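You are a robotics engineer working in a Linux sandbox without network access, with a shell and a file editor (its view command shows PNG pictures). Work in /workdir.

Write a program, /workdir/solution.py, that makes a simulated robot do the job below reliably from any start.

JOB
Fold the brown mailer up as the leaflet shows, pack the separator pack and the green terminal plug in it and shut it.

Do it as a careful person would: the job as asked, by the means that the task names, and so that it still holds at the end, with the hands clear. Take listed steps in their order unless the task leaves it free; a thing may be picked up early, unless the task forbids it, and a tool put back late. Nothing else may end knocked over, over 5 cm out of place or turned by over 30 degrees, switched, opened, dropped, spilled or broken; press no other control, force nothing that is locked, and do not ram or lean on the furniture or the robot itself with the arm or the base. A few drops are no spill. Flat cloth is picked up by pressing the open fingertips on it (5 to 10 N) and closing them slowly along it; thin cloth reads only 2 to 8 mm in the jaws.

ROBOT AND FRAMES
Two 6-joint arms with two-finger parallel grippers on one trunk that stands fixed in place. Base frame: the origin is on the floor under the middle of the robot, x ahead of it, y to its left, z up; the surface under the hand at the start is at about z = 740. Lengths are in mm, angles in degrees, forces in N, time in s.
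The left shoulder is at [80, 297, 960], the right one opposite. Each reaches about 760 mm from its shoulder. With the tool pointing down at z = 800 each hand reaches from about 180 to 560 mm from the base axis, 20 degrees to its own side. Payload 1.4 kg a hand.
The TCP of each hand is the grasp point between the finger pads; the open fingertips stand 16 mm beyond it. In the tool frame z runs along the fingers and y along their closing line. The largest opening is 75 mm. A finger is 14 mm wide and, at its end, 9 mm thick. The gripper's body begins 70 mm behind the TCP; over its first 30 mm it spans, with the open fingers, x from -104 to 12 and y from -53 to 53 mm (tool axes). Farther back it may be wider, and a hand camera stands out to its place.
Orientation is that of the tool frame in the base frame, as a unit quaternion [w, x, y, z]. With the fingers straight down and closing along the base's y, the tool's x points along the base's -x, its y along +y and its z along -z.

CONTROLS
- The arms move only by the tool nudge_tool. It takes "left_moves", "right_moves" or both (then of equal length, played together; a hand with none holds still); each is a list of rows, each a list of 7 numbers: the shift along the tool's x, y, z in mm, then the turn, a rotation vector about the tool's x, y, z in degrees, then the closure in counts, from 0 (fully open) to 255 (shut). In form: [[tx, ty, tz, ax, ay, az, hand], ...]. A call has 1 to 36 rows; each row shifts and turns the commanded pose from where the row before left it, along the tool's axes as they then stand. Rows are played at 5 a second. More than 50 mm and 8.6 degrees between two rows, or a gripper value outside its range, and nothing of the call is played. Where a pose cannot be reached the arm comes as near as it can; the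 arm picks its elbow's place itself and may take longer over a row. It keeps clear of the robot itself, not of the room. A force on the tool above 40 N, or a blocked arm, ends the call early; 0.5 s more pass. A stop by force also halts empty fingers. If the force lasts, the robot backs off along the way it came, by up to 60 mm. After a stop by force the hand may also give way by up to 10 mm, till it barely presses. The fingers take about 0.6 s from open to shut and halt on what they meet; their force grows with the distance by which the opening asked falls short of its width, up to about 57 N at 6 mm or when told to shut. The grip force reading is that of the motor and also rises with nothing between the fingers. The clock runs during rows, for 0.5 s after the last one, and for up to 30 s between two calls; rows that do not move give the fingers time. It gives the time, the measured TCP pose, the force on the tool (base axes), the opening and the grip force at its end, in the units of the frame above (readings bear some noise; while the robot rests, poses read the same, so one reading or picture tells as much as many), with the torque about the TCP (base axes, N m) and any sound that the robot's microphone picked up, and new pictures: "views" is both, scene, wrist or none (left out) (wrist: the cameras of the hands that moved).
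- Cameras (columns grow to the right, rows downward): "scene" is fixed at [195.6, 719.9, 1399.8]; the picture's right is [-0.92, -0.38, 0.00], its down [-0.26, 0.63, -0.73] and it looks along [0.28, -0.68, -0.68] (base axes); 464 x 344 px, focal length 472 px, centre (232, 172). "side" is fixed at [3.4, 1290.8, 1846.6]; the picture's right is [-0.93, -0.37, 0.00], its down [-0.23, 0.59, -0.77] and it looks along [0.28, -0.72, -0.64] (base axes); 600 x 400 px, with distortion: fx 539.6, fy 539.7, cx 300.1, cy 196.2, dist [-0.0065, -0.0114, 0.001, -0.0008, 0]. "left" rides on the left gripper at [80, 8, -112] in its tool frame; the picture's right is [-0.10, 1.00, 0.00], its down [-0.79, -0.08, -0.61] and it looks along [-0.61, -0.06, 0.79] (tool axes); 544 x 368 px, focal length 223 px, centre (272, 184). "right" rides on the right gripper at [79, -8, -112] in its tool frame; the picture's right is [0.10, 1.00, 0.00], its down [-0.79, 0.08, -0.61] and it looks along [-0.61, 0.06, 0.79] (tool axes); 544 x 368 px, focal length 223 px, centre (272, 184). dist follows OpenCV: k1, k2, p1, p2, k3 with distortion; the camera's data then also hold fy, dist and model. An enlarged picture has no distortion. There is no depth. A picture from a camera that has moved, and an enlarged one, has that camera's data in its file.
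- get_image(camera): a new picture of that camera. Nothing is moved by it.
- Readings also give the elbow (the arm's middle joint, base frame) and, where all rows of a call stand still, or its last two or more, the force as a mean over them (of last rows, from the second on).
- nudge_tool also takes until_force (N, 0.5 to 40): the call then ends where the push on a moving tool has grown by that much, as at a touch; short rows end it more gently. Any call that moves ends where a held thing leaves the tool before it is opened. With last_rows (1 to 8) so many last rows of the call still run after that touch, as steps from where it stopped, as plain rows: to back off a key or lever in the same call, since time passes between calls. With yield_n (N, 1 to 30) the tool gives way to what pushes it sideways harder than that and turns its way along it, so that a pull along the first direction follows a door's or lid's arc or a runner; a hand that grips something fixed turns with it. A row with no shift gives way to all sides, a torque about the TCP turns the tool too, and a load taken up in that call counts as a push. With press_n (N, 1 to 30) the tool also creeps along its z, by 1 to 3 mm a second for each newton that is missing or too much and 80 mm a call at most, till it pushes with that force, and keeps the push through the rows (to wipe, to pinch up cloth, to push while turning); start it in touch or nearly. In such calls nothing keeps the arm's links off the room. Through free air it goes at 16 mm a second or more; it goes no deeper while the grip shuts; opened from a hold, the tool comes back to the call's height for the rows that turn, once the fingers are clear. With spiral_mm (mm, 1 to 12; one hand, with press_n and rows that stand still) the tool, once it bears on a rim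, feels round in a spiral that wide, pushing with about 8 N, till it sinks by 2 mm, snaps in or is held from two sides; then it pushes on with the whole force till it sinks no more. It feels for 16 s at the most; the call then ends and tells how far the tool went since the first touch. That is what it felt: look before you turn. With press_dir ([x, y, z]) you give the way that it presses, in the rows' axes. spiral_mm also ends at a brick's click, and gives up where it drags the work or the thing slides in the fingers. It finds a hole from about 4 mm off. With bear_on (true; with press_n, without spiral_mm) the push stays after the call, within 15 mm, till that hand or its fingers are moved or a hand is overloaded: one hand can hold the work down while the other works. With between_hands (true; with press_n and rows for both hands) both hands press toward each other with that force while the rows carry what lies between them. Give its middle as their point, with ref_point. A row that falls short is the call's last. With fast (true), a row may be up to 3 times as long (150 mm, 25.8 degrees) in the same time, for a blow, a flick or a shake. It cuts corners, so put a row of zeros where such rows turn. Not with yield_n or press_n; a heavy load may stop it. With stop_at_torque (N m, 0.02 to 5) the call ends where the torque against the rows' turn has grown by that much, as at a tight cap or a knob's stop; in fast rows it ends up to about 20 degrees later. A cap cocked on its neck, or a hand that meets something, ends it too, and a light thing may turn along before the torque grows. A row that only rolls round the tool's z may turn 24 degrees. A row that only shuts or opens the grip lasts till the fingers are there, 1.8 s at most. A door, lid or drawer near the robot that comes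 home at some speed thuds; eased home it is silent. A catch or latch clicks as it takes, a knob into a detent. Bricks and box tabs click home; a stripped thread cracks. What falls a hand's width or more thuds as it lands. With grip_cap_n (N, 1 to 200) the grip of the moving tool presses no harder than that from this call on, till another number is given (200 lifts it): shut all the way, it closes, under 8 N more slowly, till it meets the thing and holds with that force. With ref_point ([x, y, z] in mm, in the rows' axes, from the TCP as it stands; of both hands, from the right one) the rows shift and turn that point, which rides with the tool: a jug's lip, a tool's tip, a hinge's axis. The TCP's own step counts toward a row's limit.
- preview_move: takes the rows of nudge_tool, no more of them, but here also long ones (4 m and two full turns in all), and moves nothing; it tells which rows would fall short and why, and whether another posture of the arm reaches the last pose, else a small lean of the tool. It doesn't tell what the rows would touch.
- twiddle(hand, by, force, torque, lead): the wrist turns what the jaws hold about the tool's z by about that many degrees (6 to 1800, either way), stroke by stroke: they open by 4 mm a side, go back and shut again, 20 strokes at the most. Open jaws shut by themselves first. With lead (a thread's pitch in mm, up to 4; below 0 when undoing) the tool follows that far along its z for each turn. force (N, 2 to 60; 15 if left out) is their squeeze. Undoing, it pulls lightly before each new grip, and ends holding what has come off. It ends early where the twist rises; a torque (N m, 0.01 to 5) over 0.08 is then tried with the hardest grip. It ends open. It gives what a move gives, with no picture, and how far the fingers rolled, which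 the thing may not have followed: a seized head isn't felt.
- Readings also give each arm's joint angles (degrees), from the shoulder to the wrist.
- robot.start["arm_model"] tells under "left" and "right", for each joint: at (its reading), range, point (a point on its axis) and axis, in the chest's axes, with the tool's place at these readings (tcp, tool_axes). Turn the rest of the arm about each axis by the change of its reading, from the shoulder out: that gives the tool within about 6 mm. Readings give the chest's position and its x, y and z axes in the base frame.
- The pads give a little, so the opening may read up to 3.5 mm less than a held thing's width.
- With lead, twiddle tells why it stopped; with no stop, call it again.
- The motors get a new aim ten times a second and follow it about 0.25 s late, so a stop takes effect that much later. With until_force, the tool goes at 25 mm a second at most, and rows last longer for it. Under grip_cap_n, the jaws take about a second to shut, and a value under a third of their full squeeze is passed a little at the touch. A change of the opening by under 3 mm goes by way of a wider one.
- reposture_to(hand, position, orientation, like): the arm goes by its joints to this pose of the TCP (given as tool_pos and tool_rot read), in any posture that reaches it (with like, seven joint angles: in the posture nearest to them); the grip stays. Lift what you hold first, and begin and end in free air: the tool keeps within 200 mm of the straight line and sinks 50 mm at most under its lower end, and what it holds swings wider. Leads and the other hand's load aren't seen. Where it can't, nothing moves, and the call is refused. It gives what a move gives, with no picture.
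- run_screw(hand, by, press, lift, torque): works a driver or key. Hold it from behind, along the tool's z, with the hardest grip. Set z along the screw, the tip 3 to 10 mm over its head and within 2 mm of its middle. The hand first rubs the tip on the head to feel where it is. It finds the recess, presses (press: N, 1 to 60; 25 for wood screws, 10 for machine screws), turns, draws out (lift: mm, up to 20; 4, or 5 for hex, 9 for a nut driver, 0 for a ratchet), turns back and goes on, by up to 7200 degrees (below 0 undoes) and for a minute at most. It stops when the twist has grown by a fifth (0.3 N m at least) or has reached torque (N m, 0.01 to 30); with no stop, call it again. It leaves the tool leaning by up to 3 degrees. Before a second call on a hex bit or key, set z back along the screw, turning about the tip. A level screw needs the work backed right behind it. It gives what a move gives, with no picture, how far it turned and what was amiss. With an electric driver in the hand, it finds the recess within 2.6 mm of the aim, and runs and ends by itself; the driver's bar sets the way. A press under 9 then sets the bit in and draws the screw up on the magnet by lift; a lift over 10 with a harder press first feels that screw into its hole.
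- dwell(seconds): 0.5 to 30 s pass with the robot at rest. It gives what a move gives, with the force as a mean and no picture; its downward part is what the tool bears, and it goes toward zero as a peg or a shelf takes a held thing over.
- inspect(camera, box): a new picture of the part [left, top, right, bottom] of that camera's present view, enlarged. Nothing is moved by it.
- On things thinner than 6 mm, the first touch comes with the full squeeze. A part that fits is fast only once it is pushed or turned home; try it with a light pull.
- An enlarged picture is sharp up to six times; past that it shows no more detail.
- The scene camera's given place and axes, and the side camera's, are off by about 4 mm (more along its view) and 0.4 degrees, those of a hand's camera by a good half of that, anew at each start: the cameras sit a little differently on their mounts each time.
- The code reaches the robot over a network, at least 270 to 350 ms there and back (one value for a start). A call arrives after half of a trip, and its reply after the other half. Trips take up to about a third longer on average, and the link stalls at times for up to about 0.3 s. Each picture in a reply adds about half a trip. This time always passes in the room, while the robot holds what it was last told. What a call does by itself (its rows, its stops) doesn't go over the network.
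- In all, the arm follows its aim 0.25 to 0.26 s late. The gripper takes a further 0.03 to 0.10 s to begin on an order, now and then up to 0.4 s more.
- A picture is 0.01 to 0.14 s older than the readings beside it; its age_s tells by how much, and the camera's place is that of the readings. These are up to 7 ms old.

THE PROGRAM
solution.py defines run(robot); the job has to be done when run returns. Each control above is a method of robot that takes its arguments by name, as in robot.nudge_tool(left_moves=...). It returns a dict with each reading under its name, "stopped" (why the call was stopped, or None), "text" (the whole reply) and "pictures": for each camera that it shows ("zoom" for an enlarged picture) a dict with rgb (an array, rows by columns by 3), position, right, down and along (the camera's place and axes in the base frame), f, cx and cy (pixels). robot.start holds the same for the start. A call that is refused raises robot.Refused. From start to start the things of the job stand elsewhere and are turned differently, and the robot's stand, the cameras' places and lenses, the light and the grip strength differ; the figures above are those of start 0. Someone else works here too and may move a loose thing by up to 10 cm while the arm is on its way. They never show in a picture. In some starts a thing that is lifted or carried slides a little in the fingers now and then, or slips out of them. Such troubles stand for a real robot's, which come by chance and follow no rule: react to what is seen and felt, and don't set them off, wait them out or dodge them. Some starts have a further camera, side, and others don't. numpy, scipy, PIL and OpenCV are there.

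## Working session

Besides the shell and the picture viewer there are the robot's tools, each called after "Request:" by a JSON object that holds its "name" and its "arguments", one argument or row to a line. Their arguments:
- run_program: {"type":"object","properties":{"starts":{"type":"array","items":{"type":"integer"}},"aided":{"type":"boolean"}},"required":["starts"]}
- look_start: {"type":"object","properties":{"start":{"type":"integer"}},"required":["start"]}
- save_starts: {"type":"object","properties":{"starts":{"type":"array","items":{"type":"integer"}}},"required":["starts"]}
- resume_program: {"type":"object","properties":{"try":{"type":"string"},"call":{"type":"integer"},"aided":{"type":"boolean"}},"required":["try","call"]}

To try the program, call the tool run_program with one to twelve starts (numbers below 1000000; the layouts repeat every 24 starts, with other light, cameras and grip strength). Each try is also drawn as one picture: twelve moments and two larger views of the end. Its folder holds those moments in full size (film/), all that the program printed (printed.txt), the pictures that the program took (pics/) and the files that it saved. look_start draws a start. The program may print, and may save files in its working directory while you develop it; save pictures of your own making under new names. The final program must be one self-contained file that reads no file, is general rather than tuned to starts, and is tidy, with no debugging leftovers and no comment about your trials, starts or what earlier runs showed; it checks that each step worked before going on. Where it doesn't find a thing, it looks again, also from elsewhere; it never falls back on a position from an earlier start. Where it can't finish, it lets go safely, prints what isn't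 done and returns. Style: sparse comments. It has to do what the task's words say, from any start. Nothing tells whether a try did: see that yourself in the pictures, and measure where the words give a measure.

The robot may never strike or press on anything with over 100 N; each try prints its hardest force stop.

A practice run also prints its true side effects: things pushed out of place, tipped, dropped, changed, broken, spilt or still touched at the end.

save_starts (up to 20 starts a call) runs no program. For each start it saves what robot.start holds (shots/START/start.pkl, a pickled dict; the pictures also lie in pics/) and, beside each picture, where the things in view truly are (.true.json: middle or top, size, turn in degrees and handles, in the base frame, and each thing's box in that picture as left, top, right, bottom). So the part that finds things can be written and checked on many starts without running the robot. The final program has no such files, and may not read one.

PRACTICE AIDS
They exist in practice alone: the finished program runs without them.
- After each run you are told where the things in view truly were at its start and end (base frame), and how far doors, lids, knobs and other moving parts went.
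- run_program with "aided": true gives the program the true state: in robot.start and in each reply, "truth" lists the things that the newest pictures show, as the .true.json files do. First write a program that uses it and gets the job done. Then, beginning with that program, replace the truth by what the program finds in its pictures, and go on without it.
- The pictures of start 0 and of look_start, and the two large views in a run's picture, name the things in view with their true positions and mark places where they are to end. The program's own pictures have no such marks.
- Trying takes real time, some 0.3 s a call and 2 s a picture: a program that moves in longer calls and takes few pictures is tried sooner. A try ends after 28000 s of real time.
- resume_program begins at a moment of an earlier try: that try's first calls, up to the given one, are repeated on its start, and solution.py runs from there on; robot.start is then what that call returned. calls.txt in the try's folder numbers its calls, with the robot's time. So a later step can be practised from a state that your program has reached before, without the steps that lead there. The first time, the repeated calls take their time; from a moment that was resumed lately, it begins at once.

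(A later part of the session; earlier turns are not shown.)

Request:
{"name": "run_program", "arguments": {
  "starts": [24,25,26,31,33,35,37,38,40,43,45,47],
  "aided": true
}}

```text
start 24: the program ran to its end; ended at 1240 s after 853 calls; force stops 0; side effects: none; picture: runs/080_start24/film.png
truly, at the start (base frame, mm): brown mailer middle [403.0, 155.0, 741.0], turned -104.0 degrees; separator pack middle [547.0, 253.0, 751.0], turned -73.0 degrees; brown mailer inside top [407.0, 154.0, 742.0], turned -104.0 degrees; green terminal plug middle [335.0, -138.0, 749.0], turned 96.0 degrees; brown mailer left front ear middle [350.0, 279.0, 741.0], turned to -0.0 degrees (shut 90.0, open 0.0); brown mailer front wall middle [323.0, 175.0, 741.0], turned to 0.0 degrees (shut 90.0, open 0.0); brown mailer left outer wall middle [432.0, 268.0, 741.0], turned to 0.0 degrees (shut 90.0, open 0.0); brown mailer left wall top middle [440.0, 299.0, 741.0], turned to 0.0 degrees (shut 90.0, open 0.0); brown mailer left inner wall middle [447.0, 330.0, 741.0], turned to 0.0 degrees (shut 90.0, open 0.0); brown mailer right front ear middle [298.0, 71.0, 741.0], turned to -0.0 degrees (shut 90.0, open 0.0); brown mailer right inner wall middle [360.0, -19.0, 741.0], turned to 0.0 degrees (shut 90.0, open 0.0); brown mailer right wall top middle [367.0, 11.0, 741.0], turned to 0.0 degrees (shut 90.0, open 0.0); brown mailer left back ear middle [509.0, 239.0, 741.0], turned to -0.0 degrees (shut 90.0, open 0.0); brown mailer back wall middle [485.0, 135.0, 741.0], turned to -0.0 degrees (shut 90.0, open 0.0); brown mailer right outer wall middle [375.0, 43.0, 741.0], turned to -0.0 degrees (shut 90.0, open 0.0); brown mailer right back ear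 middle [457.0, 32.0, 741.0], turned to 0.0 degrees (shut 90.0, open 0.0)
truly, at the end (base frame, mm): brown mailer middle [489.0, -94.0, 741.0], turned -40.0 degrees; separator pack middle [464.0, -76.0, 751.0], turned 50.0 degrees; brown mailer inside top [492.0, -91.0, 742.0], turned -40.0 degrees; brown mailer left wall top middle [425.0, -40.0, 801.0], turned to 86.5 degrees (shut 90.0, open 0.0); brown mailer left lid wing middle [436.0, -40.0, 776.0], turned to 94.2 degrees (shut 90.0, open 0.0); brown mailer left outer wall middle [424.0, -38.0, 771.0], turned to 89.5 degrees (shut 90.0, open 0.0); brown mailer left inner wall middle [428.0, -42.0, 772.0], turned to 92.8 degrees (shut 90.0, open 0.0); brown mailer left front ear middle [405.0, -64.0, 771.0], turned to 89.4 degrees (shut 90.0, open 0.0); brown mailer left back ear middle [447.0, -15.0, 771.0], turned to 89.4 degrees (shut 90.0, open 0.0); brown mailer right front ear middle [533.0, -172.0, 771.0], turned to 89.4 degrees (shut 90.0, open 0.0); brown mailer front wall middle [454.0, -136.0, 771.0], turned to 86.5 degrees (shut 90.0, open 0.0); brown mailer lid middle [494.0, -89.0, 799.0], turned to 97.7 degrees (shut 90.0, open 0.0); brown mailer right wall top middle [553.0, -148.0, 801.0], turned to 85.0 degrees (shut 90.0, open 0.0); brown mailer tuck flap middle [458.0, -131.0, 770.0], turned to 81.1 degrees (shut 90.0, open 0.0); brown mailer right inner wall middle [551.0, -146.0, 772.0], turned to 94.3 degrees (shut 90.0, open 0.0); brown mailer right outer wall middle [555.0, -149.0, 771.0], turned to 89.5 degrees (shut 90.0, open 0.0)
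truly, parts that move: brown mailer left front ear turns from 90 (shut) to 0 (open) degrees: -0 at the start, -9.2 to 170.4 on the way, 89.4 at the end; brown mailer front wall turns from 90 (shut) to 0 (open) degrees: 0 at the start, 0 to 145.5 on the way, 86.5 at the end; brown mailer left outer wall turns from 90 (shut) to 0 (open) degrees: 0 at the start, -0.5 to 90.4 on the way, 89.5 at the end; brown mailer left wall top turns from 90 (shut) to 0 (open) degrees: 0 at the start, -1.2 to 88.3 on the way, 86.5 at the end; brown mailer left inner wall turns from 90 (shut) to 0 (open) degrees: 0 at the start, -0.4 to 129.5 on the way, 92.8 at the end; brown mailer right front ear turns from 90 (shut) to 0 (open) degrees: -0 at the start, -9.2 to 157.3 on the way, 89.4 at the end; brown mailer right inner wall turns from 90 (shut) to 0 (open) degrees: 0 at the start, 0 to 127 on the way, 94.3 at the end; brown mailer right wall top turns from 90 (shut) to 0 (open) degrees: 0 at the start, -0.2 to 87.4 on the way, 85 at the end
END

start 25: the program ran to its end; ended at 1169 s after 789 calls; force stops 0; side effects: none; picture: runs/080_start25/film.png
truly, at the start (base frame, mm): brown mailer middle [434.0, -81.0, 741.0], turned -86.0 degrees; separator pack middle [439.0, 273.0, 749.0], turned 173.0 degrees; brown mailer inside top [438.0, -81.0, 742.0], turned -86.0 degrees; green terminal plug middle [620.0, -382.0, 749.0], turned 138.0 degrees; brown mailer left front ear middle [345.0, 19.0, 741.0], turned to -0.0 degrees (shut 90.0, open 0.0); brown mailer left inner wall middle [421.0, 98.0, 741.0], turned to 0.0 degrees (shut 90.0, open 0.0); brown mailer left wall top middle [423.0, 67.0, 741.0], turned to 0.0 degrees (shut 90.0, open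 0.0); brown mailer left outer wall middle [426.0, 35.0, 741.0], turned to -0.0 degrees (shut 90.0, open 0.0); brown mailer front wall middle [351.0, -87.0, 741.0], turned to 0.0 degrees (shut 90.0, open 0.0); brown mailer left back ear middle [508.0, 32.0, 741.0], turned to 0.0 degrees (shut 90.0, open 0.0); brown mailer back wall middle [518.0, -75.0, 741.0], turned to -0.0 degrees (shut 90.0, open 0.0); brown mailer left lid wing middle [593.0, 31.0, 741.0], turned to 0.0 degrees (shut 90.0, open 0.0); brown mailer right front ear middle [361.0, -194.0, 741.0], turned to -0.0 degrees (shut 90.0, open 0.0); brown mailer right outer wall middle [443.0, -197.0, 741.0], turned to -0.0 degrees (shut 90.0, open 0.0); brown mailer lid middle [600.0, -69.0, 741.0], turned to -0.0 degrees (shut 90.0, open 0.0); brown mailer right inner wall middle [448.0, -261.0, 741.0], turned to 0.0 degrees (shut 90.0, open 0.0)
truly, at the end (base frame, mm): brown mailer middle [483.0, -69.0, 741.0], turned -37.0 degrees; separator pack middle [463.0, -58.0, 751.0], turned -128.0 degrees; brown mailer inside top [486.0, -66.0, 742.0], turned -37.0 degrees; brown mailer left wall top middle [417.0, -18.0, 801.0], turned to 86.5 degrees (shut 90.0, open 0.0); brown mailer left lid wing middle [427.0, -18.0, 776.0], turned to 94.3 degrees (shut 90.0, open 0.0); brown mailer left outer wall middle [415.0, -17.0, 771.0], turned to 89.5 degrees (shut 90.0, open 0.0); brown mailer left inner wall middle [419.0, -20.0, 772.0], turned to 92.8 degrees (shut 90.0, open 0.0); brown mailer left back ear middle [437.0, 7.0, 771.0], turned to 89.4 degrees (shut 90.0, open 0.0); brown mailer left front ear middle [398.0, -43.0, 770.0], turned to 89.5 degrees (shut 90.0, open 0.0); brown mailer right front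 ear middle [531.0, -145.0, 770.0], turned to 89.5 degrees (shut 90.0, open 0.0); brown mailer front wall middle [450.0, -113.0, 771.0], turned to 87.6 degrees (shut 90.0, open 0.0); brown mailer tuck flap middle [454.0, -108.0, 770.0], turned to 81.5 degrees (shut 90.0, open 0.0); brown mailer right wall top middle [550.0, -120.0, 801.0], turned to 85.0 degrees (shut 90.0, open 0.0); brown mailer lid middle [487.0, -64.0, 799.0], turned to 97.5 degrees (shut 90.0, open 0.0); brown mailer right inner wall middle [548.0, -119.0, 772.0], turned to 94.3 degrees (shut 90.0, open 0.0); brown mailer right outer wall middle [552.0, -122.0, 771.0], turned to 89.5 degrees (shut 90.0, open 0.0)
truly, parts that move: brown mailer left front ear turns from 90 (shut) to 0 (open) degrees: -0 at the start, -12.5 to 171.2 on the way, 89.5 at the end; brown mailer left inner wall turns from 90 (shut) to 0 (open) degrees: 0 at the start, -0.4 to 128.8 on the way, 92.8 at the end; brown mailer left wall top turns from 90 (shut) to 0 (open) degrees: 0 at the start, 0 to 88.8 on the way, 86.5 at the end; brown mailer left outer wall turns from 90 (shut) to 0 (open) degrees: -0 at the start, -0.2 to 90.4 on the way, 89.5 at the end; brown mailer front wall turns from 90 (shut) to 0 (open) degrees: 0 at the start, 0 to 147.1 on the way, 87.6 at the end; brown mailer left back ear turns from 90 (shut) to 0 (open) degrees: 0 at the start, 0 to 172 on the way, 89.4 at the end; brown mailer back wall turns from 90 (shut) to 0 (open) degrees: -0 at the start, -0.2 to 90.8 on the way, 84.8 at the end; brown mailer left lid wing turns from 90 (shut) to 0 (open) degrees: 0 at the start, -1.4 to 161.1 on the way, 94.3 at the end
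END

start 26: the program ran to its end; ended at 1276 s after 907 calls; force stops 0; side effects: none; picture: runs/080_start26/film.png
truly, at the start (base frame, mm): brown mailer middle [412.0, -16.0, 741.0], turned 70.0 degrees; separator pack middle [369.0, 322.0, 749.0], turned -143.0 degrees; brown mailer inside top [408.0, -15.0, 742.0], turned 70.0 degrees; green terminal plug middle [483.0, -297.0, 749.0], turned 92.0 degrees; brown mailer lid middle [256.0, 41.0, 741.0], turned to -0.0 degrees (shut 90.0, open 0.0); brown mailer right lid wing middle [289.0, 135.0, 741.0], turned to 0.0 degrees (shut 90.0, open 0.0); brown mailer tuck flap middle [182.0, 68.0, 741.0], turned to -0.0 degrees (shut 90.0, open 0.0); brown mailer back wall middle [334.0, 13.0, 741.0], turned to -0.0 degrees (shut 90.0, open 0.0); brown mailer right back ear middle [372.0, 113.0, 741.0], turned to 0.0 degrees (shut 90.0, open 0.0); brown mailer left lid wing middle [221.0, -53.0, 741.0], turned to 0.0 degrees (shut 90.0, open 0.0); brown mailer left back ear middle [299.0, -88.0, 741.0], turned to 0.0 degrees (shut 90.0, open 0.0); brown mailer right outer wall middle [452.0, 93.0, 741.0], turned to -0.0 degrees (shut 90.0, open 0.0); brown mailer right wall top middle [463.0, 123.0, 741.0], turned to 0.0 degrees (shut 90.0, open 0.0); brown mailer right inner wall middle [474.0, 153.0, 741.0], turned to 0.0 degrees (shut 90.0, open 0.0); brown mailer left outer wall middle [373.0, -125.0, 741.0], turned to -0.0 degrees (shut 90.0, open 0.0); brown mailer left wall top middle [362.0, -155.0, 741.0], turned to 0.0 degrees (shut 90.0, open 0.0)
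truly, at the end (base frame, mm): brown mailer middle [460.0, -90.0, 741.0], turned -40.0 degrees; separator pack middle [440.0, -76.0, 751.0], turned -132.0 degrees; brown mailer inside top [463.0, -87.0, 742.0], turned -40.0 degrees; green terminal plug middle [480.0, -110.0, 751.0], turned -129.0 degrees; brown mailer left wall top middle [396.0, -35.0, 801.0], turned to 86.7 degrees (shut 90.0, open 0.0); brown mailer left lid wing middle [408.0, -35.0, 776.0], turned to 94.9 degrees (shut 90.0, open 0.0); brown mailer left outer wall middle [395.0, -34.0, 771.0], turned to 89.5 degrees (shut 90.0, open 0.0); brown mailer left inner wall middle [399.0, -37.0, 772.0], turned to 92.6 degrees (shut 90.0, open 0.0); brown mailer right front ear middle [504.0, -168.0, 770.0], turned to 89.4 degrees (shut 90.0, open 0.0); brown mailer left back ear middle [418.0, -10.0, 772.0], turned to 89.5 degrees (shut 90.0, open 0.0); brown mailer left front ear middle [376.0, -59.0, 770.0], turned to 89.4 degrees (shut 90.0, open 0.0); brown mailer front wall middle [425.0, -131.0, 771.0], turned to 87.2 degrees (shut 90.0, open 0.0); brown mailer right wall top middle [524.0, -144.0, 801.0], turned to 85.0 degrees (shut 90.0, open 0.0); brown mailer tuck flap middle [429.0, -126.0, 770.0], turned to 79.9 degrees (shut 90.0, open 0.0); brown mailer lid middle [465.0, -83.0, 799.0], turned to 98.8 degrees (shut 90.0, open 0.0); brown mailer right inner wall middle [522.0, -142.0, 772.0], turned to 94.2 degrees (shut 90.0, open 0.0)
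truly, parts that move: brown mailer lid turns from 90 (shut) to 0 (open) degrees: -0 at the start, -1.6 to 98.9 on the way, 98.8 at the end; brown mailer right lid wing turns from 90 (shut) to 0 (open) degrees: 0 at the start, 0 to 164.2 on the way, 97.5 at the end; brown mailer tuck flap turns from 90 (shut) to 0 (open) degrees: -0 at the start, -0 to 105.8 on the way, 79.9 at the end; brown mailer back wall turns from 90 (shut) to 0 (open) degrees: -0 at the start, -0.5 to 91.1 on the way, 83.4 at the end; brown mailer right back ear turns from 90 (shut) to 0 (open) degrees: 0 at the start, 0 to 172 on the way, 89.5 at the end; brown mailer left lid wing turns from 90 (shut) to 0 (open) degrees: 0 at the start, -0.8 to 161.1 on the way, 94.9 at the end; brown mailer left back ear turns from 90 (shut) to 0 (open) degrees: 0 at the start, 0 to 172 on the way, 89.5 at the end; brown mailer right outer wall turns from 90 (shut) to 0 (open) degrees: -0 at the start, -0.2 to 90.4 on the way, 89.5 at the end
END

start 31: the program ran to its end; ended at 1240 s after 898 calls; force stops 0; side effects: none; picture: runs/080_start31/film.png
truly, at the start (base frame, mm): brown mailer middle [469.0, -5.0, 741.0], turned 144.0 degrees; separator pack middle [357.0, 368.0, 749.0], turned 137.0 degrees; brown mailer inside top [467.0, -8.0, 742.0], turned 144.0 degrees; green terminal plug middle [442.0, -306.0, 749.0], turned 157.0 degrees; brown mailer right inner wall middle [322.0, 100.0, 741.0], turned to 0.0 degrees (shut 90.0, open 0.0); brown mailer right lid wing middle [290.0, -83.0, 741.0], turned to 0.0 degrees (shut 90.0, open 0.0); brown mailer right wall top middle [348.0, 81.0, 741.0], turned to 0.0 degrees (shut 90.0, open 0.0); brown mailer lid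 middle [372.0, -140.0, 741.0], turned to -0.0 degrees (shut 90.0, open 0.0); brown mailer right outer wall middle [375.0, 62.0, 741.0], turned to -0.0 degrees (shut 90.0, open 0.0); brown mailer right back ear middle [334.0, -10.0, 741.0], turned to 0.0 degrees (shut 90.0, open 0.0); brown mailer tuck flap middle [326.0, -205.0, 741.0], turned to -0.0 degrees (shut 90.0, open 0.0); brown mailer right front ear middle [430.0, 124.0, 741.0], turned to -0.0 degrees (shut 90.0, open 0.0); brown mailer back wall middle [420.0, -73.0, 741.0], turned to -0.0 degrees (shut 90.0, open 0.0); brown mailer left lid wing middle [453.0, -199.0, 741.0], turned to 0.0 degrees (shut 90.0, open 0.0); brown mailer left back ear middle [508.0, -134.0, 741.0], turned to 0.0 degrees (shut 90.0, open 0.0); brown mailer front wall middle [517.0, 62.0, 741.0], turned to 0.0 degrees (shut 90.0, open 0.0)
truly, at the end (base frame, mm): brown mailer middle [468.0, -114.0, 741.0], turned -42.0 degrees; separator pack middle [445.0, -98.0, 751.0], turned -133.0 degrees; brown mailer inside top [470.0, -111.0, 742.0], turned -42.0 degrees; green terminal plug middle [485.0, -134.0, 751.0], turned -130.0 degrees; brown mailer left wall top middle [406.0, -58.0, 801.0], turned to 86.8 degrees (shut 90.0, open 0.0); brown mailer left lid wing middle [416.0, -58.0, 776.0], turned to 94.1 degrees (shut 90.0, open 0.0); brown mailer left outer wall middle [404.0, -56.0, 771.0], turned to 89.5 degrees (shut 90.0, open 0.0); brown mailer right front ear middle [509.0, -193.0, 770.0], turned to 89.5 degrees (shut 90.0, open 0.0); brown mailer left inner wall middle [408.0, -60.0, 772.0], turned to 92.5 degrees (shut 90.0, open 0.0); brown mailer left front ear middle [385.0, -81.0, 770.0], turned to 89.5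 degrees (shut 90.0, open 0.0); brown mailer left back ear middle [428.0, -34.0, 771.0], turned to 89.4 degrees (shut 90.0, open 0.0); brown mailer front wall middle [431.0, -154.0, 771.0], turned to 87.6 degrees (shut 90.0, open 0.0); brown mailer right wall top middle [530.0, -170.0, 801.0], turned to 86.9 degrees (shut 90.0, open 0.0); brown mailer tuck flap middle [435.0, -150.0, 770.0], turned to 81.5 degrees (shut 90.0, open 0.0); brown mailer lid middle [472.0, -109.0, 799.0], turned to 97.4 degrees (shut 90.0, open 0.0); brown mailer right inner wall middle [528.0, -168.0, 772.0], turned to 92.4 degrees (shut 90.0, open 0.0)
truly, parts that move: brown mailer right inner wall turns from 90 (shut) to 0 (open) degrees: 0 at the start, 0 to 126.8 on the way, 92.4 at the end; brown mailer right lid wing turns from 90 (shut) to 0 (open) degrees: 0 at the start, 0 to 166 on the way, 97.7 at the end; brown mailer right wall top turns from 90 (shut) to 0 (open) degrees: 0 at the start, 0 to 88.9 on the way, 86.9 at the end; brown mailer lid turns from 90 (shut) to 0 (open) degrees: -0 at the start, -2.2 to 97.5 on the way, 97.4 at the end; brown mailer right outer wall turns from 90 (shut) to 0 (open) degrees: -0 at the start, -0.4 to 90.4 on the way, 89.5 at the end; brown mailer right back ear turns from 90 (shut) to 0 (open) degrees: 0 at the start, 0 to 172 on the way, 89.4 at the end; brown mailer tuck flap turns from 90 (shut) to 0 (open) degrees: -0 at the start, -0.1 to 106.1 on the way, 81.5 at the end; brown mailer right front ear turns from 90 (shut) to 0 (open) degrees: -0 at the start, -11.3 to 157.5 on the way, 89.5 at the end
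END

start 33: the program ran to its end; ended at 1287 s after 867 calls; force stops 0; side effects: none; picture: runs/080_start33/film.png
truly, at the start (base frame, mm): brown mailer middle [478.0, 61.0, 741.0], turned 149.0 degrees; separator pack middle [482.0, 275.0, 749.0], turned 154.0 degrees; brown mailer inside top [475.0, 58.0, 742.0], turned 149.0 degrees; green terminal plug middle [466.0, -331.0, 749.0], turned -19.0 degrees; brown mailer tuck flap middle [352.0, -149.0, 741.0], turned to -0.0 degrees (shut 90.0, open 0.0); brown mailer right inner wall middle [323.0, 153.0, 741.0], turned to 0.0 degrees (shut 90.0, open 0.0); brown mailer right front ear middle [428.0, 186.0, 741.0], turned to -0.0 degrees (shut 90.0, open 0.0); brown mailer right wall top middle [350.0, 137.0, 741.0], turned to 0.0 degrees (shut 90.0, open 0.0); brown mailer left lid wing middle [478.0, -134.0, 741.0], turned to 0.0 degrees (shut 90.0, open 0.0)
truly, at the end (base frame, mm): brown mailer middle [493.0, -81.0, 741.0], turned -36.0 degrees; brown mailer inside top [495.0, -78.0, 742.0], turned -36.0 degrees; green terminal plug middle [514.0, -100.0, 751.0], turned 55.0 degrees; brown mailer left wall top middle [425.0, -31.0, 801.0], turned to 86.4 degrees (shut 90.0, open 0.0); brown mailer left lid wing middle [437.0, -31.0, 776.0], turned to 95.5 degrees (shut 90.0, open 0.0); brown mailer left outer wall middle [424.0, -30.0, 771.0], turned to 89.5 degrees (shut 90.0, open 0.0); brown mailer left inner wall middle [428.0, -33.0, 772.0], turned to 92.8 degrees (shut 90.0, open 0.0); brown mailer left back ear middle [445.0, -5.0, 772.0], turned to 89.4 degrees (shut 90.0, open 0.0); brown mailer left front ear middle [407.0, -57.0, 770.0], turned to 89.4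 degrees (shut 90.0, open 0.0); brown mailer right front ear middle [542.0, -156.0, 770.0], turned to 89.4 degrees (shut 90.0, open 0.0); brown mailer front wall middle [461.0, -125.0, 771.0], turned to 87.3 degrees (shut 90.0, open 0.0); brown mailer lid middle [497.0, -75.0, 799.0], turned to 98.4 degrees (shut 90.0, open 0.0); brown mailer right wall top middle [561.0, -130.0, 801.0], turned to 85.9 degrees (shut 90.0, open 0.0); brown mailer tuck flap middle [465.0, -120.0, 770.0], turned to 80.5 degrees (shut 90.0, open 0.0); brown mailer right inner wall middle [558.0, -129.0, 772.0], turned to 93.4 degrees (shut 90.0, open 0.0); brown mailer right outer wall middle [562.0, -132.0, 771.0], turned to 89.5 degrees (shut 90.0, open 0.0)
truly, parts that move: brown mailer tuck flap turns from 90 (shut) to 0 (open) degrees: -0 at the start, -0 to 113.9 on the way, 80.5 at the end; brown mailer right inner wall turns from 90 (shut) to 0 (open) degrees: 0 at the start, 0 to 129.8 on the way, 93.4 at the end; brown mailer right front ear turns from 90 (shut) to 0 (open) degrees: -0 at the start, -11.3 to 155.9 on the way, 89.4 at the end; brown mailer right wall top turns from 90 (shut) to 0 (open) degrees: 0 at the start, 0 to 89 on the way, 85.9 at the end; brown mailer left lid wing turns from 90 (shut) to 0 (open) degrees: 0 at the start, -0.4 to 164.6 on the way, 95.5 at the end; brown mailer lid turns from 90 (shut) to 0 (open) degrees: -0 at the start, -2.7 to 98.4 on the way, 98.4 at the end; brown mailer right lid wing turns from 90 (shut) to 0 (open) degrees: 0 at the start, -7 to 163.2 on the way, 95.2 at the end; brown mailer right outer wall turns from 90 (shut) to 0 (open) degrees: -0 at the start, -0.4 to 90.5 on the way, 89.5 at the end
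END

start 35: the program ran to its end; ended at 656 s after 444 calls; force stops 0; side effects: spares box front is still touched; spares box right front ear is still touched; picture: runs/080_start35/film.png
truly, at the start (base frame, mm): brown mailer middle [427.0, -28.0, 741.0], turned -70.0 degrees; separator pack middle [687.0, 191.0, 749.0], turned 114.0 degrees; brown mailer inside top [430.0, -27.0, 742.0], turned -70.0 degrees; green terminal plug middle [574.0, -177.0, 749.0], turned 101.0 degrees; brown mailer left inner wall middle [365.0, 141.0, 741.0], turned to 0.0 degrees (shut 90.0, open 0.0); brown mailer right front ear middle [386.0, -157.0, 741.0], turned to -0.0 degrees (shut 90.0, open 0.0); brown mailer right inner wall middle [488.0, -198.0, 741.0], turned to 0.0 degrees (shut 90.0, open 0.0); brown mailer left wall top middle [376.0, 111.0, 741.0], turned to 0.0 degrees (shut 90.0, open 0.0)
truly, at the end (base frame, mm): brown mailer middle [341.0, 52.0, 741.0], turned -44.0 degrees; separator pack middle [355.0, 412.0, 749.0], turned -176.0 degrees; brown mailer inside top [344.0, 55.0, 742.0], turned -44.0 degrees; green terminal plug middle [400.0, -377.0, 749.0], turned 92.0 degrees; brown mailer right front ear middle [360.0, -21.0, 769.0], turned to 145.5 degrees (shut 90.0, open 0.0); brown mailer front wall middle [304.0, 14.0, 771.0], turned to 90.8 degrees (shut 90.0, open 0.0); brown mailer left front ear middle [227.0, 87.0, 769.0], turned to -1.2 degrees (shut 90.0, open 0.0); brown mailer right outer wall middle [425.0, -28.0, 741.0], turned to 0.3 degrees (shut 90.0, open 0.0); brown mailer right wall top middle [448.0, -51.0, 741.0], turned to -0.9 degrees (shut 90.0, open 0.0); brown mailer right back ear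 middle [447.0, 41.0, 776.0], turned to 89.6 degrees (shut 90.0, open 0.0); brown mailer left outer wall middle [257.0, 132.0, 741.0], turned to 0.2 degrees (shut 90.0, open 0.0); brown mailer right inner wall middle [470.0, -71.0, 751.0], turned to 19.9 degrees (shut 90.0, open 0.0); brown mailer left wall top middle [234.0, 155.0, 741.0], turned to 0.8 degrees (shut 90.0, open 0.0); brown mailer left back ear middle [328.0, 155.0, 776.0], turned to 94.9 degrees (shut 90.0, open 0.0); brown mailer back wall middle [396.0, 109.0, 757.0], turned to 31.5 degrees (shut 90.0, open 0.0); brown mailer left inner wall middle [212.0, 176.0, 750.0], turned to 15.3 degrees (shut 90.0, open 0.0)
truly, parts that move: brown mailer left inner wall turns from 90 (shut) to 0 (open) degrees: 0 at the start, -0.3 to 39.8 on the way, 15.3 at the end; brown mailer right front ear turns from 90 (shut) to 0 (open) degrees: -0 at the start, -11.3 to 146 on the way, 145.5 at the end; brown mailer right inner wall turns from 90 (shut) to 0 (open) degrees: 0 at the start, -0.1 to 53.5 on the way, 19.9 at the end; brown mailer left wall top turns from 90 (shut) to 0 (open) degrees: 0 at the start, 0 to 9.4 on the way, 0.8 at the end; brown mailer left outer wall turns from 90 (shut) to 0 (open) degrees: -0 at the start, -0.1 to 3.6 on the way, 0.2 at the end; brown mailer left front ear turns from 90 (shut) to 0 (open) degrees: -0 at the start, -11.3 to 0.1 on the way, -1.2 at the end; brown mailer left back ear turns from 90 (shut) to 0 (open) degrees: 0 at the start, 0 to 171.6 on the way, 94.9 at the end; brown mailer right wall top turns from 90 (shut) to 0 (open) degrees: 0 at the start, -1.2 to 10.9 on the way, -0.9 at the end
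TROUBLE right hand would fall short: row 1, 2, 3, 4, 5, 6, 7

start 37: the program ran to its end; ended at 815 s after 599 calls; force stops 0; side effects: spares box right side is still touched; spares box right inner is still touched; spares box left side is still touched; spares box left roll is still touched; picture: runs/080_start37/film.png
truly, at the start (base frame, mm): brown mailer middle [311.0, 144.0, 741.0], turned -92.0 degrees; separator pack middle [467.0, 443.0, 749.0], turned -107.0 degrees; brown mailer inside top [315.0, 144.0, 742.0], turned -92.0 degrees; green terminal plug middle [278.0, -158.0, 749.0], turned 115.0 degrees; brown mailer right wall top middle [306.0, -4.0, 741.0], turned to 0.0 degrees (shut 90.0, open 0.0); brown mailer right outer wall middle [307.0, 28.0, 741.0], turned to -0.0 degrees (shut 90.0, open 0.0); brown mailer right inner wall middle [305.0, -36.0, 741.0], turned to 0.0 degrees (shut 90.0, open 0.0); brown mailer right front ear middle [225.0, 40.0, 741.0], turned to -0.0 degrees (shut 90.0, open 0.0); brown mailer right back ear middle [389.0, 35.0, 741.0], turned to 0.0 degrees (shut 90.0, open 0.0); brown mailer front wall middle [228.0, 147.0, 741.0], turned to 0.0 degrees (shut 90.0, open 0.0); brown mailer back wall middle [394.0, 142.0, 741.0], turned to -0.0 degrees (shut 90.0, open 0.0); brown mailer right lid wing middle [474.0, 39.0, 741.0], turned to 0.0 degrees (shut 90.0, open 0.0); brown mailer lid middle [477.0, 139.0, 741.0], turned to -0.0 degrees (shut 90.0, open 0.0); brown mailer left front ear middle [233.0, 254.0, 741.0], turned to -0.0 degrees (shut 90.0, open 0.0); brown mailer left outer wall middle [315.0, 260.0, 741.0], turned to -0.0 degrees (shut 90.0, open 0.0); brown mailer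 left back ear middle [396.0, 248.0, 741.0], turned to 0.0 degrees (shut 90.0, open 0.0)
truly, at the end (base frame, mm): brown mailer middle [436.0, -5.0, 741.0], turned -95.0 degrees; separator pack middle [467.0, 443.0, 749.0], turned -107.0 degrees; brown mailer inside top [440.0, -5.0, 742.0], turned -95.0 degrees; green terminal plug middle [384.0, -407.0, 749.0], turned -3.0 degrees; brown mailer left back ear middle [476.0, 76.0, 771.0], turned to 89.4 degrees (shut 90.0, open 0.0); brown mailer right inner wall middle [429.0, -86.0, 772.0], turned to 92.9 degrees (shut 90.0, open 0.0); brown mailer right outer wall middle [429.0, -90.0, 771.0], turned to 90.2 degrees (shut 90.0, open 0.0); brown mailer right wall top middle [429.0, -88.0, 801.0], turned to 87.6 degrees (shut 90.0, open 0.0); brown mailer left outer wall middle [444.0, 81.0, 771.0], turned to 89.6 degrees (shut 90.0, open 0.0); brown mailer left inner wall middle [443.0, 76.0, 772.0], turned to 90.2 degrees (shut 90.0, open 0.0); brown mailer right front ear middle [398.0, -86.0, 770.0], turned to 89.7 degrees (shut 90.0, open 0.0); brown mailer right back ear middle [462.0, -91.0, 771.0], turned to 89.7 degrees (shut 90.0, open 0.0); brown mailer left wall top middle [443.0, 79.0, 801.0], turned to 90.2 degrees (shut 90.0, open 0.0); brown mailer left front ear middle [412.0, 81.0, 770.0], turned to 89.5 degrees (shut 90.0, open 0.0); brown mailer back wall middle [492.0, -10.0, 771.0], turned to 84.5 degrees (shut 90.0, open 0.0); brown mailer left lid wing middle [510.0, 89.0, 854.0], turned to -0.0 degrees (shut 90.0, open 0.0)
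truly, parts that move: brown mailer right wall top turns from 90 (shut) to 0 (open) degrees: 0 at the start, 0 to 88.4 on the way, 87.6 at the end; brown mailer right outer wall turns from 90 (shut) to 0 (open) degrees: -0 at the start, -0.4 to 90.4 on the way, 90.2 at the end; brown mailer right inner wall turns from 90 (shut) to 0 (open) degrees: 0 at the start, -0.1 to 128.4 on the way, 92.9 at the end; brown mailer right front ear turns from 90 (shut) to 0 (open) degrees: -0 at the start, -11.4 to 160.2 on the way, 89.7 at the end; brown mailer right back ear turns from 90 (shut) to 0 (open) degrees: 0 at the start, 0 to 172 on the way, 89.7 at the end; brown mailer front wall turns from 90 (shut) to 0 (open) degrees: 0 at the start, 0 to 146.5 on the way, 87.4 at the end; brown mailer back wall turns from 90 (shut) to 0 (open) degrees: -0 at the start, -0.6 to 90.9 on the way, 84.5 at the end; brown mailer right lid wing turns from 90 (shut) to 0 (open) degrees: 0 at the start, 0 to 0.2 on the way, 0.1 at the end
TROUBLE the tabs of the left wall did not click home ['f:4',

start 38: the program ran to its end; ended at 1191 s after 795 calls; force stops 0; side effects: none; picture: runs/080_start38/film.png
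truly, at the start (base frame, mm): brown mailer middle [349.0, 155.0, 741.0], turned -113.0 degrees; separator pack middle [586.0, 332.0, 749.0], turned 3.0 degrees; brown mailer inside top [352.0, 153.0, 742.0], turned -113.0 degrees; green terminal plug middle [217.0, -340.0, 749.0], turned -12.0 degrees; brown mailer left front ear middle [315.0, 285.0, 741.0], turned to -0.0 degrees (shut 90.0, open 0.0); brown mailer front wall middle [272.0, 187.0, 741.0], turned to 0.0 degrees (shut 90.0, open 0.0); brown mailer left outer wall middle [394.0, 262.0, 741.0], turned to -0.0 degrees (shut 90.0, open 0.0); brown mailer left wall top middle [407.0, 292.0, 741.0], turned to 0.0 degrees (shut 90.0, open 0.0); brown mailer left inner wall middle [419.0, 321.0, 741.0], turned to 0.0 degrees (shut 90.0, open 0.0); brown mailer left back ear middle [466.0, 221.0, 741.0], turned to 0.0 degrees (shut 90.0, open 0.0); brown mailer right front ear middle [232.0, 88.0, 741.0], turned to -0.0 degrees (shut 90.0, open 0.0); brown mailer back wall middle [426.0, 122.0, 741.0], turned to -0.0 degrees (shut 90.0, open 0.0); brown mailer right outer wall middle [304.0, 48.0, 741.0], turned to -0.0 degrees (shut 90.0, open 0.0); brown mailer right wall top middle [291.0, 18.0, 741.0], turned to 0.0 degrees (shut 90.0, open 0.0); brown mailer right back ear middle [383.0, 25.0, 741.0], turned to 0.0 degrees (shut 90.0, open 0.0); brown mailer left lid wing middle [542.0, 182.0, 741.0], turned to 0.0 degrees (shut 90.0, open 0.0)
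truly, at the end (base frame, mm): brown mailer middle [481.0, -87.0, 741.0], turned -39.0 degrees; separator pack middle [462.0, -75.0, 751.0], turned 50.0 degrees; green terminal plug middle [502.0, -104.0, 751.0], turned 53.0 degrees; brown mailer left wall top middle [416.0, -35.0, 801.0], turned to 86.7 degrees (shut 90.0, open 0.0); brown mailer left lid wing middle [427.0, -34.0, 776.0], turned to 95.0 degrees (shut 90.0, open 0.0); brown mailer left outer wall middle [414.0, -33.0, 771.0], turned to 89.5 degrees (shut 90.0, open 0.0); brown mailer left inner wall middle [418.0, -36.0, 772.0], turned to 92.6 degrees (shut 90.0, open 0.0); brown mailer left back ear middle [437.0, -9.0, 772.0], turned to 89.4 degrees (shut 90.0, open 0.0); brown mailer left front ear middle [396.0, -59.0, 771.0], turned to 89.4 degrees (shut 90.0, open 0.0); brown mailer right front ear middle [527.0, -164.0, 771.0], turned to 89.4 degrees (shut 90.0, open 0.0); brown mailer front wall middle [447.0, -130.0, 771.0], turned to 87.0 degrees (shut 90.0, open 0.0); brown mailer lid middle [486.0, -81.0, 799.0], turned to 98.7 degrees (shut 90.0, open 0.0); brown mailer right wall top middle [547.0, -139.0, 801.0], turned to 87.1 degrees (shut 90.0, open 0.0); brown mailer tuck flap middle [451.0, -124.0, 770.0], turned to 80.1 degrees (shut 90.0, open 0.0); brown mailer right inner wall middle [544.0, -138.0, 772.0], turned to 92.2 degrees (shut 90.0, open 0.0); brown mailer right outer wall middle [548.0, -141.0, 771.0], turned to 89.5 degrees (shut 90.0, open 0.0)
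truly, parts that move: brown mailer left front ear turns from 90 (shut) to 0 (open) degrees: -0 at the start, -10.8 to 167.7 on the way, 89.4 at the end; brown mailer front wall turns from 90 (shut) to 0 (open) degrees: 0 at the start, 0 to 146.2 on the way, 87 at the end; brown mailer left outer wall turns from 90 (shut) to 0 (open) degrees: -0 at the start, -0.5 to 90.4 on the way, 89.5 at the end; brown mailer left wall top turns from 90 (shut) to 0 (open) degrees: 0 at the start, 0 to 88.3 on the way, 86.7 at the end; brown mailer left inner wall turns from 90 (shut) to 0 (open) degrees: 0 at the start, -0.5 to 129 on the way, 92.6 at the end; brown mailer left back ear turns from 90 (shut) to 0 (open) degrees: 0 at the start, 0 to 172 on the way, 89.4 at the end; brown mailer right front ear turns from 90 (shut) to 0 (open) degrees: -0 at the start, -10.8 to 155.6 on the way, 89.4 at the end; brown mailer back wall turns from 90 (shut) to 0 (open) degrees: -0 at the start, -0.3 to 91.3 on the way, 83.6 at the end
END

start 40: the program ran to its end; ended at 1145 s after 779 calls; force stops 0; side effects: none; picture: runs/080_start40/film.png
truly, at the start (base frame, mm): brown mailer middle [391.0, -41.0, 741.0], turned -38.0 degrees; separator pack middle [679.0, 243.0, 749.0], turned -7.0 degrees; brown mailer inside top [393.0, -38.0, 742.0], turned -38.0 degrees; green terminal plug middle [613.0, -309.0, 749.0], turned 112.0 degrees; brown mailer left lid wing middle [416.0, 152.0, 741.0], turned to 0.0 degrees (shut 90.0, open 0.0); brown mailer left back ear middle [358.0, 90.0, 741.0], turned to 0.0 degrees (shut 90.0, open 0.0); brown mailer right front ear middle [424.0, -171.0, 741.0], turned to -0.0 degrees (shut 90.0, open 0.0)
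truly, at the end (base frame, mm): brown mailer middle [459.0, -90.0, 741.0], turned -40.0 degrees; separator pack middle [440.0, -78.0, 751.0], turned 50.0 degrees; brown mailer inside top [462.0, -87.0, 742.0], turned -40.0 degrees; brown mailer left wall top middle [395.0, -36.0, 801.0], turned to 85.7 degrees (shut 90.0, open 0.0); brown mailer left lid wing middle [406.0, -35.0, 776.0], turned to 94.4 degrees (shut 90.0, open 0.0); brown mailer left outer wall middle [394.0, -35.0, 771.0], turned to 89.5 degrees (shut 90.0, open 0.0); brown mailer left inner wall middle [397.0, -38.0, 772.0], turned to 93.6 degrees (shut 90.0, open 0.0); brown mailer left back ear middle [417.0, -11.0, 772.0], turned to 89.5 degrees (shut 90.0, open 0.0); brown mailer left front ear middle [375.0, -60.0, 771.0], turned to 89.4 degrees (shut 90.0, open 0.0); brown mailer right front ear middle [503.0, -168.0, 771.0], turned to 89.4 degrees (shut 90.0, open 0.0); brown mailer front wall middle [424.0, -132.0, 771.0], turned to 87.0 degrees (shut 90.0, open 0.0); brown mailer tuck flap middle [429.0, -127.0, 770.0], turned to 79.9 degrees (shut 90.0, open 0.0); brown mailer right wall top middle [524.0, -144.0, 801.0], turned to 85.3 degrees (shut 90.0, open 0.0); brown mailer lid middle [465.0, -84.0, 799.0], turned to 98.9 degrees (shut 90.0, open 0.0); brown mailer right inner wall middle [522.0, -142.0, 772.0], turned to 94.0 degrees (shut 90.0, open 0.0); brown mailer right outer wall middle [525.0, -145.0, 771.0], turned to 89.5 degrees (shut 90.0, open 0.0)
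truly, parts that move: brown mailer left lid wing turns from 90 (shut) to 0 (open) degrees: 0 at the start, -1.4 to 162.5 on the way, 94.4 at the end; brown mailer left back ear turns from 90 (shut) to 0 (open) degrees: 0 at the start, 0 to 172 on the way, 89.5 at the end; brown mailer right front ear turns from 90 (shut) to 0 (open) degrees: -0 at the start, -10.7 to 154.6 on the way, 89.4 at the end; brown mailer left wall top turns from 90 (shut) to 0 (open) degrees: -0 at the start, -0 to 87.5 on the way, 85.7 at the end; brown mailer left inner wall turns from 90 (shut) to 0 (open) degrees: -0 at the start, -0.4 to 127.1 on the way, 93.6 at the end; brown mailer left outer wall turns from 90 (shut) to 0 (open) degrees: -0 at the start, -0.1 to 90.4 on the way, 89.5 at the end; brown mailer front wall turns from 90 (shut) to 0 (open) degrees: 0 at the start, -0.4 to 146.2 on the way, 87 at the end; brown mailer back wall turns from 90 (shut) to 0 (open) degrees: -0 at the start, -0.4 to 90.7 on the way, 83.4 at the end
END

start 43: the program ran to its end; ended at 1148 s after 827 calls; force stops 0; side effects: none; picture: runs/080_start43/film.png
truly, at the start (base frame, mm): brown mailer middle [278.0, -4.0, 741.0], turned -104.0 degrees; separator pack middle [525.0, 357.0, 749.0], turned -48.0 degrees; brown mailer inside top [282.0, -5.0, 742.0], turned -104.0 degrees; green terminal plug middle [595.0, -185.0, 749.0], turned -51.0 degrees; brown mailer left inner wall middle [321.0, 171.0, 741.0], turned to 0.0 degrees (shut 90.0, open 0.0); brown mailer left wall top middle [313.0, 140.0, 741.0], turned to 0.0 degrees (shut 90.0, open 0.0); brown mailer left outer wall middle [306.0, 109.0, 741.0], turned to -0.0 degrees (shut 90.0, open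 0.0); brown mailer left back ear middle [383.0, 80.0, 741.0], turned to 0.0 degrees (shut 90.0, open 0.0); brown mailer left front ear middle [224.0, 119.0, 741.0], turned to -0.0 degrees (shut 90.0, open 0.0); brown mailer left lid wing middle [464.0, 53.0, 741.0], turned to 0.0 degrees (shut 90.0, open 0.0); brown mailer back wall middle [359.0, -24.0, 741.0], turned to -0.0 degrees (shut 90.0, open 0.0); brown mailer front wall middle [197.0, 16.0, 741.0], turned to 0.0 degrees (shut 90.0, open 0.0); brown mailer lid middle [439.0, -43.0, 741.0], turned to -0.0 degrees (shut 90.0, open 0.0); leaflet middle [701.0, 160.0, 873.0], turned -86.0 degrees; brown mailer tuck flap middle [516.0, -62.0, 741.0], turned to -0.0 degrees (shut 90.0, open 0.0); brown mailer right inner wall middle [235.0, -179.0, 741.0], turned to 0.0 degrees (shut 90.0, open 0.0)
truly, at the end (base frame, mm): brown mailer middle [477.0, -92.0, 741.0], turned -41.0 degrees; separator pack middle [459.0, -78.0, 751.0], turned 49.0 degrees; brown mailer inside top [480.0, -89.0, 742.0], turned -41.0 degrees; green terminal plug middle [498.0, -111.0, 751.0], turned 51.0 degrees; brown mailer left wall top middle [414.0, -37.0, 801.0], turned to 86.5 degrees (shut 90.0, open 0.0); brown mailer left lid wing middle [425.0, -37.0, 776.0], turned to 94.9 degrees (shut 90.0, open 0.0); brown mailer left outer wall middle [412.0, -36.0, 771.0], turned to 89.5 degrees (shut 90.0, open 0.0); brown mailer left inner wall middle [416.0, -39.0, 772.0], turned to 92.8 degrees (shut 90.0, open 0.0); brown mailer left front ear middle [393.0, -61.0, 770.0], turned to 89.4 degrees (shut 90.0, open 0.0); brown mailer left back ear middle [436.0, -12.0, 772.0], turned to 89.5 degrees (shut 90.0, open 0.0); brown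 mailer right front ear middle [520.0, -170.0, 770.0], turned to 89.4 degrees (shut 90.0, open 0.0); brown mailer front wall middle [441.0, -133.0, 771.0], turned to 87.1 degrees (shut 90.0, open 0.0); brown mailer right wall top middle [541.0, -147.0, 801.0], turned to 86.7 degrees (shut 90.0, open 0.0); brown mailer tuck flap middle [446.0, -128.0, 770.0], turned to 80.0 degrees (shut 90.0, open 0.0); brown mailer lid middle [482.0, -86.0, 799.0], turned to 98.8 degrees (shut 90.0, open 0.0); brown mailer right inner wall middle [538.0, -145.0, 772.0], turned to 92.6 degrees (shut 90.0, open 0.0)
truly, parts that move: brown mailer left inner wall turns from 90 (shut) to 0 (open) degrees: 0 at the start, -0.4 to 130.7 on the way, 92.8 at the end; brown mailer left wall top turns from 90 (shut) to 0 (open) degrees: 0 at the start, 0 to 88.2 on the way, 86.5 at the end; brown mailer left outer wall turns from 90 (shut) to 0 (open) degrees: -0 at the start, -0.1 to 90.4 on the way, 89.5 at the end; brown mailer left back ear turns from 90 (shut) to 0 (open) degrees: 0 at the start, 0 to 172 on the way, 89.5 at the end; brown mailer left front ear turns from 90 (shut) to 0 (open) degrees: -0 at the start, -10.9 to 167.9 on the way, 89.4 at the end; brown mailer left lid wing turns from 90 (shut) to 0 (open) degrees: 0 at the start, -7.8 to 163.6 on the way, 94.9 at the end; brown mailer back wall turns from 90 (shut) to 0 (open) degrees: -0 at the start, -0.5 to 90.1 on the way, 83.5 at the end; brown mailer front wall turns from 90 (shut) to 0 (open) degrees: 0 at the start, 0 to 146.3 on the way, 87.1 at the end
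END

start 45: the program ran to its end; ended at 1242 s after 839 calls; force stops 0; side effects: none; picture: runs/080_start45/film.png
truly, at the start (base frame, mm): brown mailer middle [473.0, -40.0, 741.0], turned -157.0 degrees; separator pack middle [456.0, 230.0, 749.0], turned 46.0 degrees; brown mailer inside top [475.0, -44.0, 742.0], turned -157.0 degrees; green terminal plug middle [451.0, -345.0, 749.0], turned -5.0 degrees; brown mailer right back ear middle [406.0, -157.0, 741.0], turned to 0.0 degrees (shut 90.0, open 0.0); brown mailer right inner wall middle [307.0, -109.0, 741.0], turned to 0.0 degrees (shut 90.0, open 0.0); brown mailer right wall top middle [336.0, -97.0, 741.0], turned to 0.0 degrees (shut 90.0, open 0.0); brown mailer right front ear middle [343.0, -5.0, 741.0], turned to -0.0 degrees (shut 90.0, open 0.0); brown mailer right outer wall middle [366.0, -84.0, 741.0], turned to -0.0 degrees (shut 90.0, open 0.0); brown mailer right lid wing middle [445.0, -233.0, 741.0], turned to 0.0 degrees (shut 90.0, open 0.0); brown mailer front wall middle [441.0, 37.0, 741.0], turned to 0.0 degrees (shut 90.0, open 0.0); brown mailer back wall middle [505.0, -117.0, 741.0], turned to -0.0 degrees (shut 90.0, open 0.0); brown mailer lid middle [537.0, -193.0, 741.0], turned to -0.0 degrees (shut 90.0, open 0.0); brown mailer left front ear middle [540.0, 77.0, 741.0], turned to -0.0 degrees (shut 90.0, open 0.0); brown mailer tuck flap middle [567.0, -266.0, 741.0], turned to -0.0 degrees (shut 90.0, open 0.0); brown mailer left outer wall middle [580.0, 4.0, 741.0], turned to -0.0 degrees (shut 90.0, open 0.0)
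truly, at the end (base frame, mm): brown mailer middle [469.0, -70.0, 741.0], turned -39.0 degrees; separator pack middle [447.0, -49.0, 751.0], turned 48.0 degrees; brown mailer inside top [472.0, -67.0, 742.0], turned -39.0 degrees; brown mailer left wall top middle [405.0, -17.0, 801.0], turned to 86.4 degrees (shut 90.0, open 0.0); brown mailer left lid wing middle [414.0, -18.0, 776.0], turned to 92.9 degrees (shut 90.0, open 0.0); brown mailer right front ear middle [514.0, -148.0, 771.0], turned to 89.4 degrees (shut 90.0, open 0.0); brown mailer left outer wall middle [403.0, -16.0, 771.0], turned to 89.5 degrees (shut 90.0, open 0.0); brown mailer left inner wall middle [407.0, -19.0, 772.0], turned to 92.9 degrees (shut 90.0, open 0.0); brown mailer left back ear middle [425.0, 8.0, 771.0], turned to 89.4 degrees (shut 90.0, open 0.0); brown mailer front wall middle [435.0, -113.0, 771.0], turned to 86.9 degrees (shut 90.0, open 0.0); brown mailer left front ear middle [385.0, -42.0, 771.0], turned to 89.4 degrees (shut 90.0, open 0.0); brown mailer right wall top middle [534.0, -123.0, 801.0], turned to 87.3 degrees (shut 90.0, open 0.0); brown mailer tuck flap middle [439.0, -108.0, 770.0], turned to 82.3 degrees (shut 90.0, open 0.0); brown mailer lid middle [473.0, -66.0, 799.0], turned to 96.7 degrees (shut 90.0, open 0.0); brown mailer right inner wall middle [532.0, -121.0, 772.0], turned to 92.0 degrees (shut 90.0, open 0.0); brown mailer right outer wall middle [536.0, -125.0, 771.0], turned to 89.5 degrees (shut 90.0, open 0.0)
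truly, parts that move: brown mailer right back ear turns from 90 (shut) to 0 (open) degrees: 0 at the start, 0 to 172 on the way, 89.4 at the end; brown mailer right inner wall turns from 90 (shut) to 0 (open) degrees: 0 at the start, 0 to 131.4 on the way, 92 at the end; brown mailer right wall top turns from 90 (shut) to 0 (open) degrees: 0 at the start, 0 to 88.8 on the way, 87.3 at the end; brown mailer right front ear turns from 90 (shut) to 0 (open) degrees: -0 at the start, -10.6 to 157 on the way, 89.4 at the end; brown mailer right outer wall turns from 90 (shut) to 0 (open) degrees: -0 at the start, -0.5 to 90.4 on the way, 89.5 at the end; brown mailer right lid wing turns from 90 (shut) to 0 (open) degrees: 0 at the start, 0 to 159.8 on the way, 95.4 at the end; brown mailer front wall turns from 90 (shut) to 0 (open) degrees: 0 at the start, 0 to 146.2 on the way, 86.9 at the end; brown mailer back wall turns from 90 (shut) to 0 (open) degrees: -0 at the start, -0.6 to 91.1 on the way, 85.5 at the end
END

start 47: the program ran to its end; ended at 1248 s after 859 calls; force stops 0; side effects: none; picture: runs/080_start47/film.png
truly, at the start (base frame, mm): brown mailer middle [370.0, 41.0, 741.0], turned -117.0 degrees; separator pack middle [644.0, 263.0, 749.0], turned 162.0 degrees; brown mailer inside top [374.0, 39.0, 742.0], turned -117.0 degrees; green terminal plug middle [621.0, -227.0, 749.0], turned -92.0 degrees; brown mailer right inner wall middle [288.0, -120.0, 741.0], turned to 0.0 degrees (shut 90.0, open 0.0); brown mailer left front ear middle [346.0, 173.0, 741.0], turned to -0.0 degrees (shut 90.0, open 0.0); brown mailer right wall top middle [303.0, -91.0, 741.0], turned to 0.0 degrees (shut 90.0, open 0.0);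 brown mailer left inner wall middle [452.0, 201.0, 741.0], turned to 0.0 degrees (shut 90.0, open 0.0); brown mailer right back ear middle [394.0, -92.0, 741.0], turned to 0.0 degrees (shut 90.0, open 0.0); brown mailer right lid wing middle [474.0, -124.0, 741.0], turned to 0.0 degrees (shut 90.0, open 0.0); brown mailer left wall top middle [437.0, 173.0, 741.0], turned to 0.0 degrees (shut 90.0, open 0.0); brown mailer right outer wall middle [317.0, -63.0, 741.0], turned to -0.0 degrees (shut 90.0, open 0.0)
truly, at the end (base frame, mm): brown mailer middle [492.0, -91.0, 741.0], turned -38.0 degrees; separator pack middle [471.0, -78.0, 751.0], turned -131.0 degrees; brown mailer inside top [494.0, -88.0, 742.0], turned -38.0 degrees; green terminal plug middle [510.0, -113.0, 751.0], turned 53.0 degrees; brown mailer left wall top middle [426.0, -39.0, 801.0], turned to 87.0 degrees (shut 90.0, open 0.0); brown mailer left lid wing middle [436.0, -38.0, 776.0], turned to 94.5 degrees (shut 90.0, open 0.0); brown mailer left outer wall middle [424.0, -37.0, 771.0], turned to 89.5 degrees (shut 90.0, open 0.0); brown mailer left inner wall middle [428.0, -40.0, 772.0], turned to 92.3 degrees (shut 90.0, open 0.0); brown mailer left front ear middle [406.0, -64.0, 771.0], turned to 89.4 degrees (shut 90.0, open 0.0); brown mailer left back ear middle [447.0, -13.0, 772.0], turned to 89.4 degrees (shut 90.0, open 0.0); brown mailer right front ear middle [537.0, -168.0, 771.0], turned to 89.4 degrees (shut 90.0, open 0.0); brown mailer front wall middle [457.0, -134.0, 771.0], turned to 86.8 degrees (shut 90.0, open 0.0); brown mailer right wall top middle [557.0, -143.0, 801.0], turned to 84.9 degrees (shut 90.0, open 0.0); brown mailer lid middle [496.0, -85.0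, 799.0], turned to 98.0 degrees (shut 90.0, open 0.0); brown mailer tuck flap middle [462.0, -129.0, 770.0], turned to 80.9 degrees (shut 90.0, open 0.0); brown mailer right inner wall middle [555.0, -141.0, 772.0], turned to 94.3 degrees (shut 90.0, open 0.0)
truly, parts that move: brown mailer right inner wall turns from 90 (shut) to 0 (open) degrees: 0 at the start, 0 to 130.1 on the way, 94.3 at the end; brown mailer left front ear turns from 90 (shut) to 0 (open) degrees: -0 at the start, -9.9 to 166.8 on the way, 89.4 at the end; brown mailer right wall top turns from 90 (shut) to 0 (open) degrees: 0 at the start, 0 to 88.3 on the way, 84.9 at the end; brown mailer left inner wall turns from 90 (shut) to 0 (open) degrees: 0 at the start, -0.3 to 129.9 on the way, 92.3 at the end; brown mailer right back ear turns from 90 (shut) to 0 (open) degrees: 0 at the start, 0 to 172 on the way, 89.4 at the end; brown mailer right lid wing turns from 90 (shut) to 0 (open) degrees: 0 at the start, 0 to 163.6 on the way, 96.7 at the end; brown mailer left wall top turns from 90 (shut) to 0 (open) degrees: 0 at the start, 0 to 88.9 on the way, 87 at the end; brown mailer right outer wall turns from 90 (shut) to 0 (open) degrees: -0 at the start, -0.5 to 90.4 on the way, 89.5 at the end
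END
```

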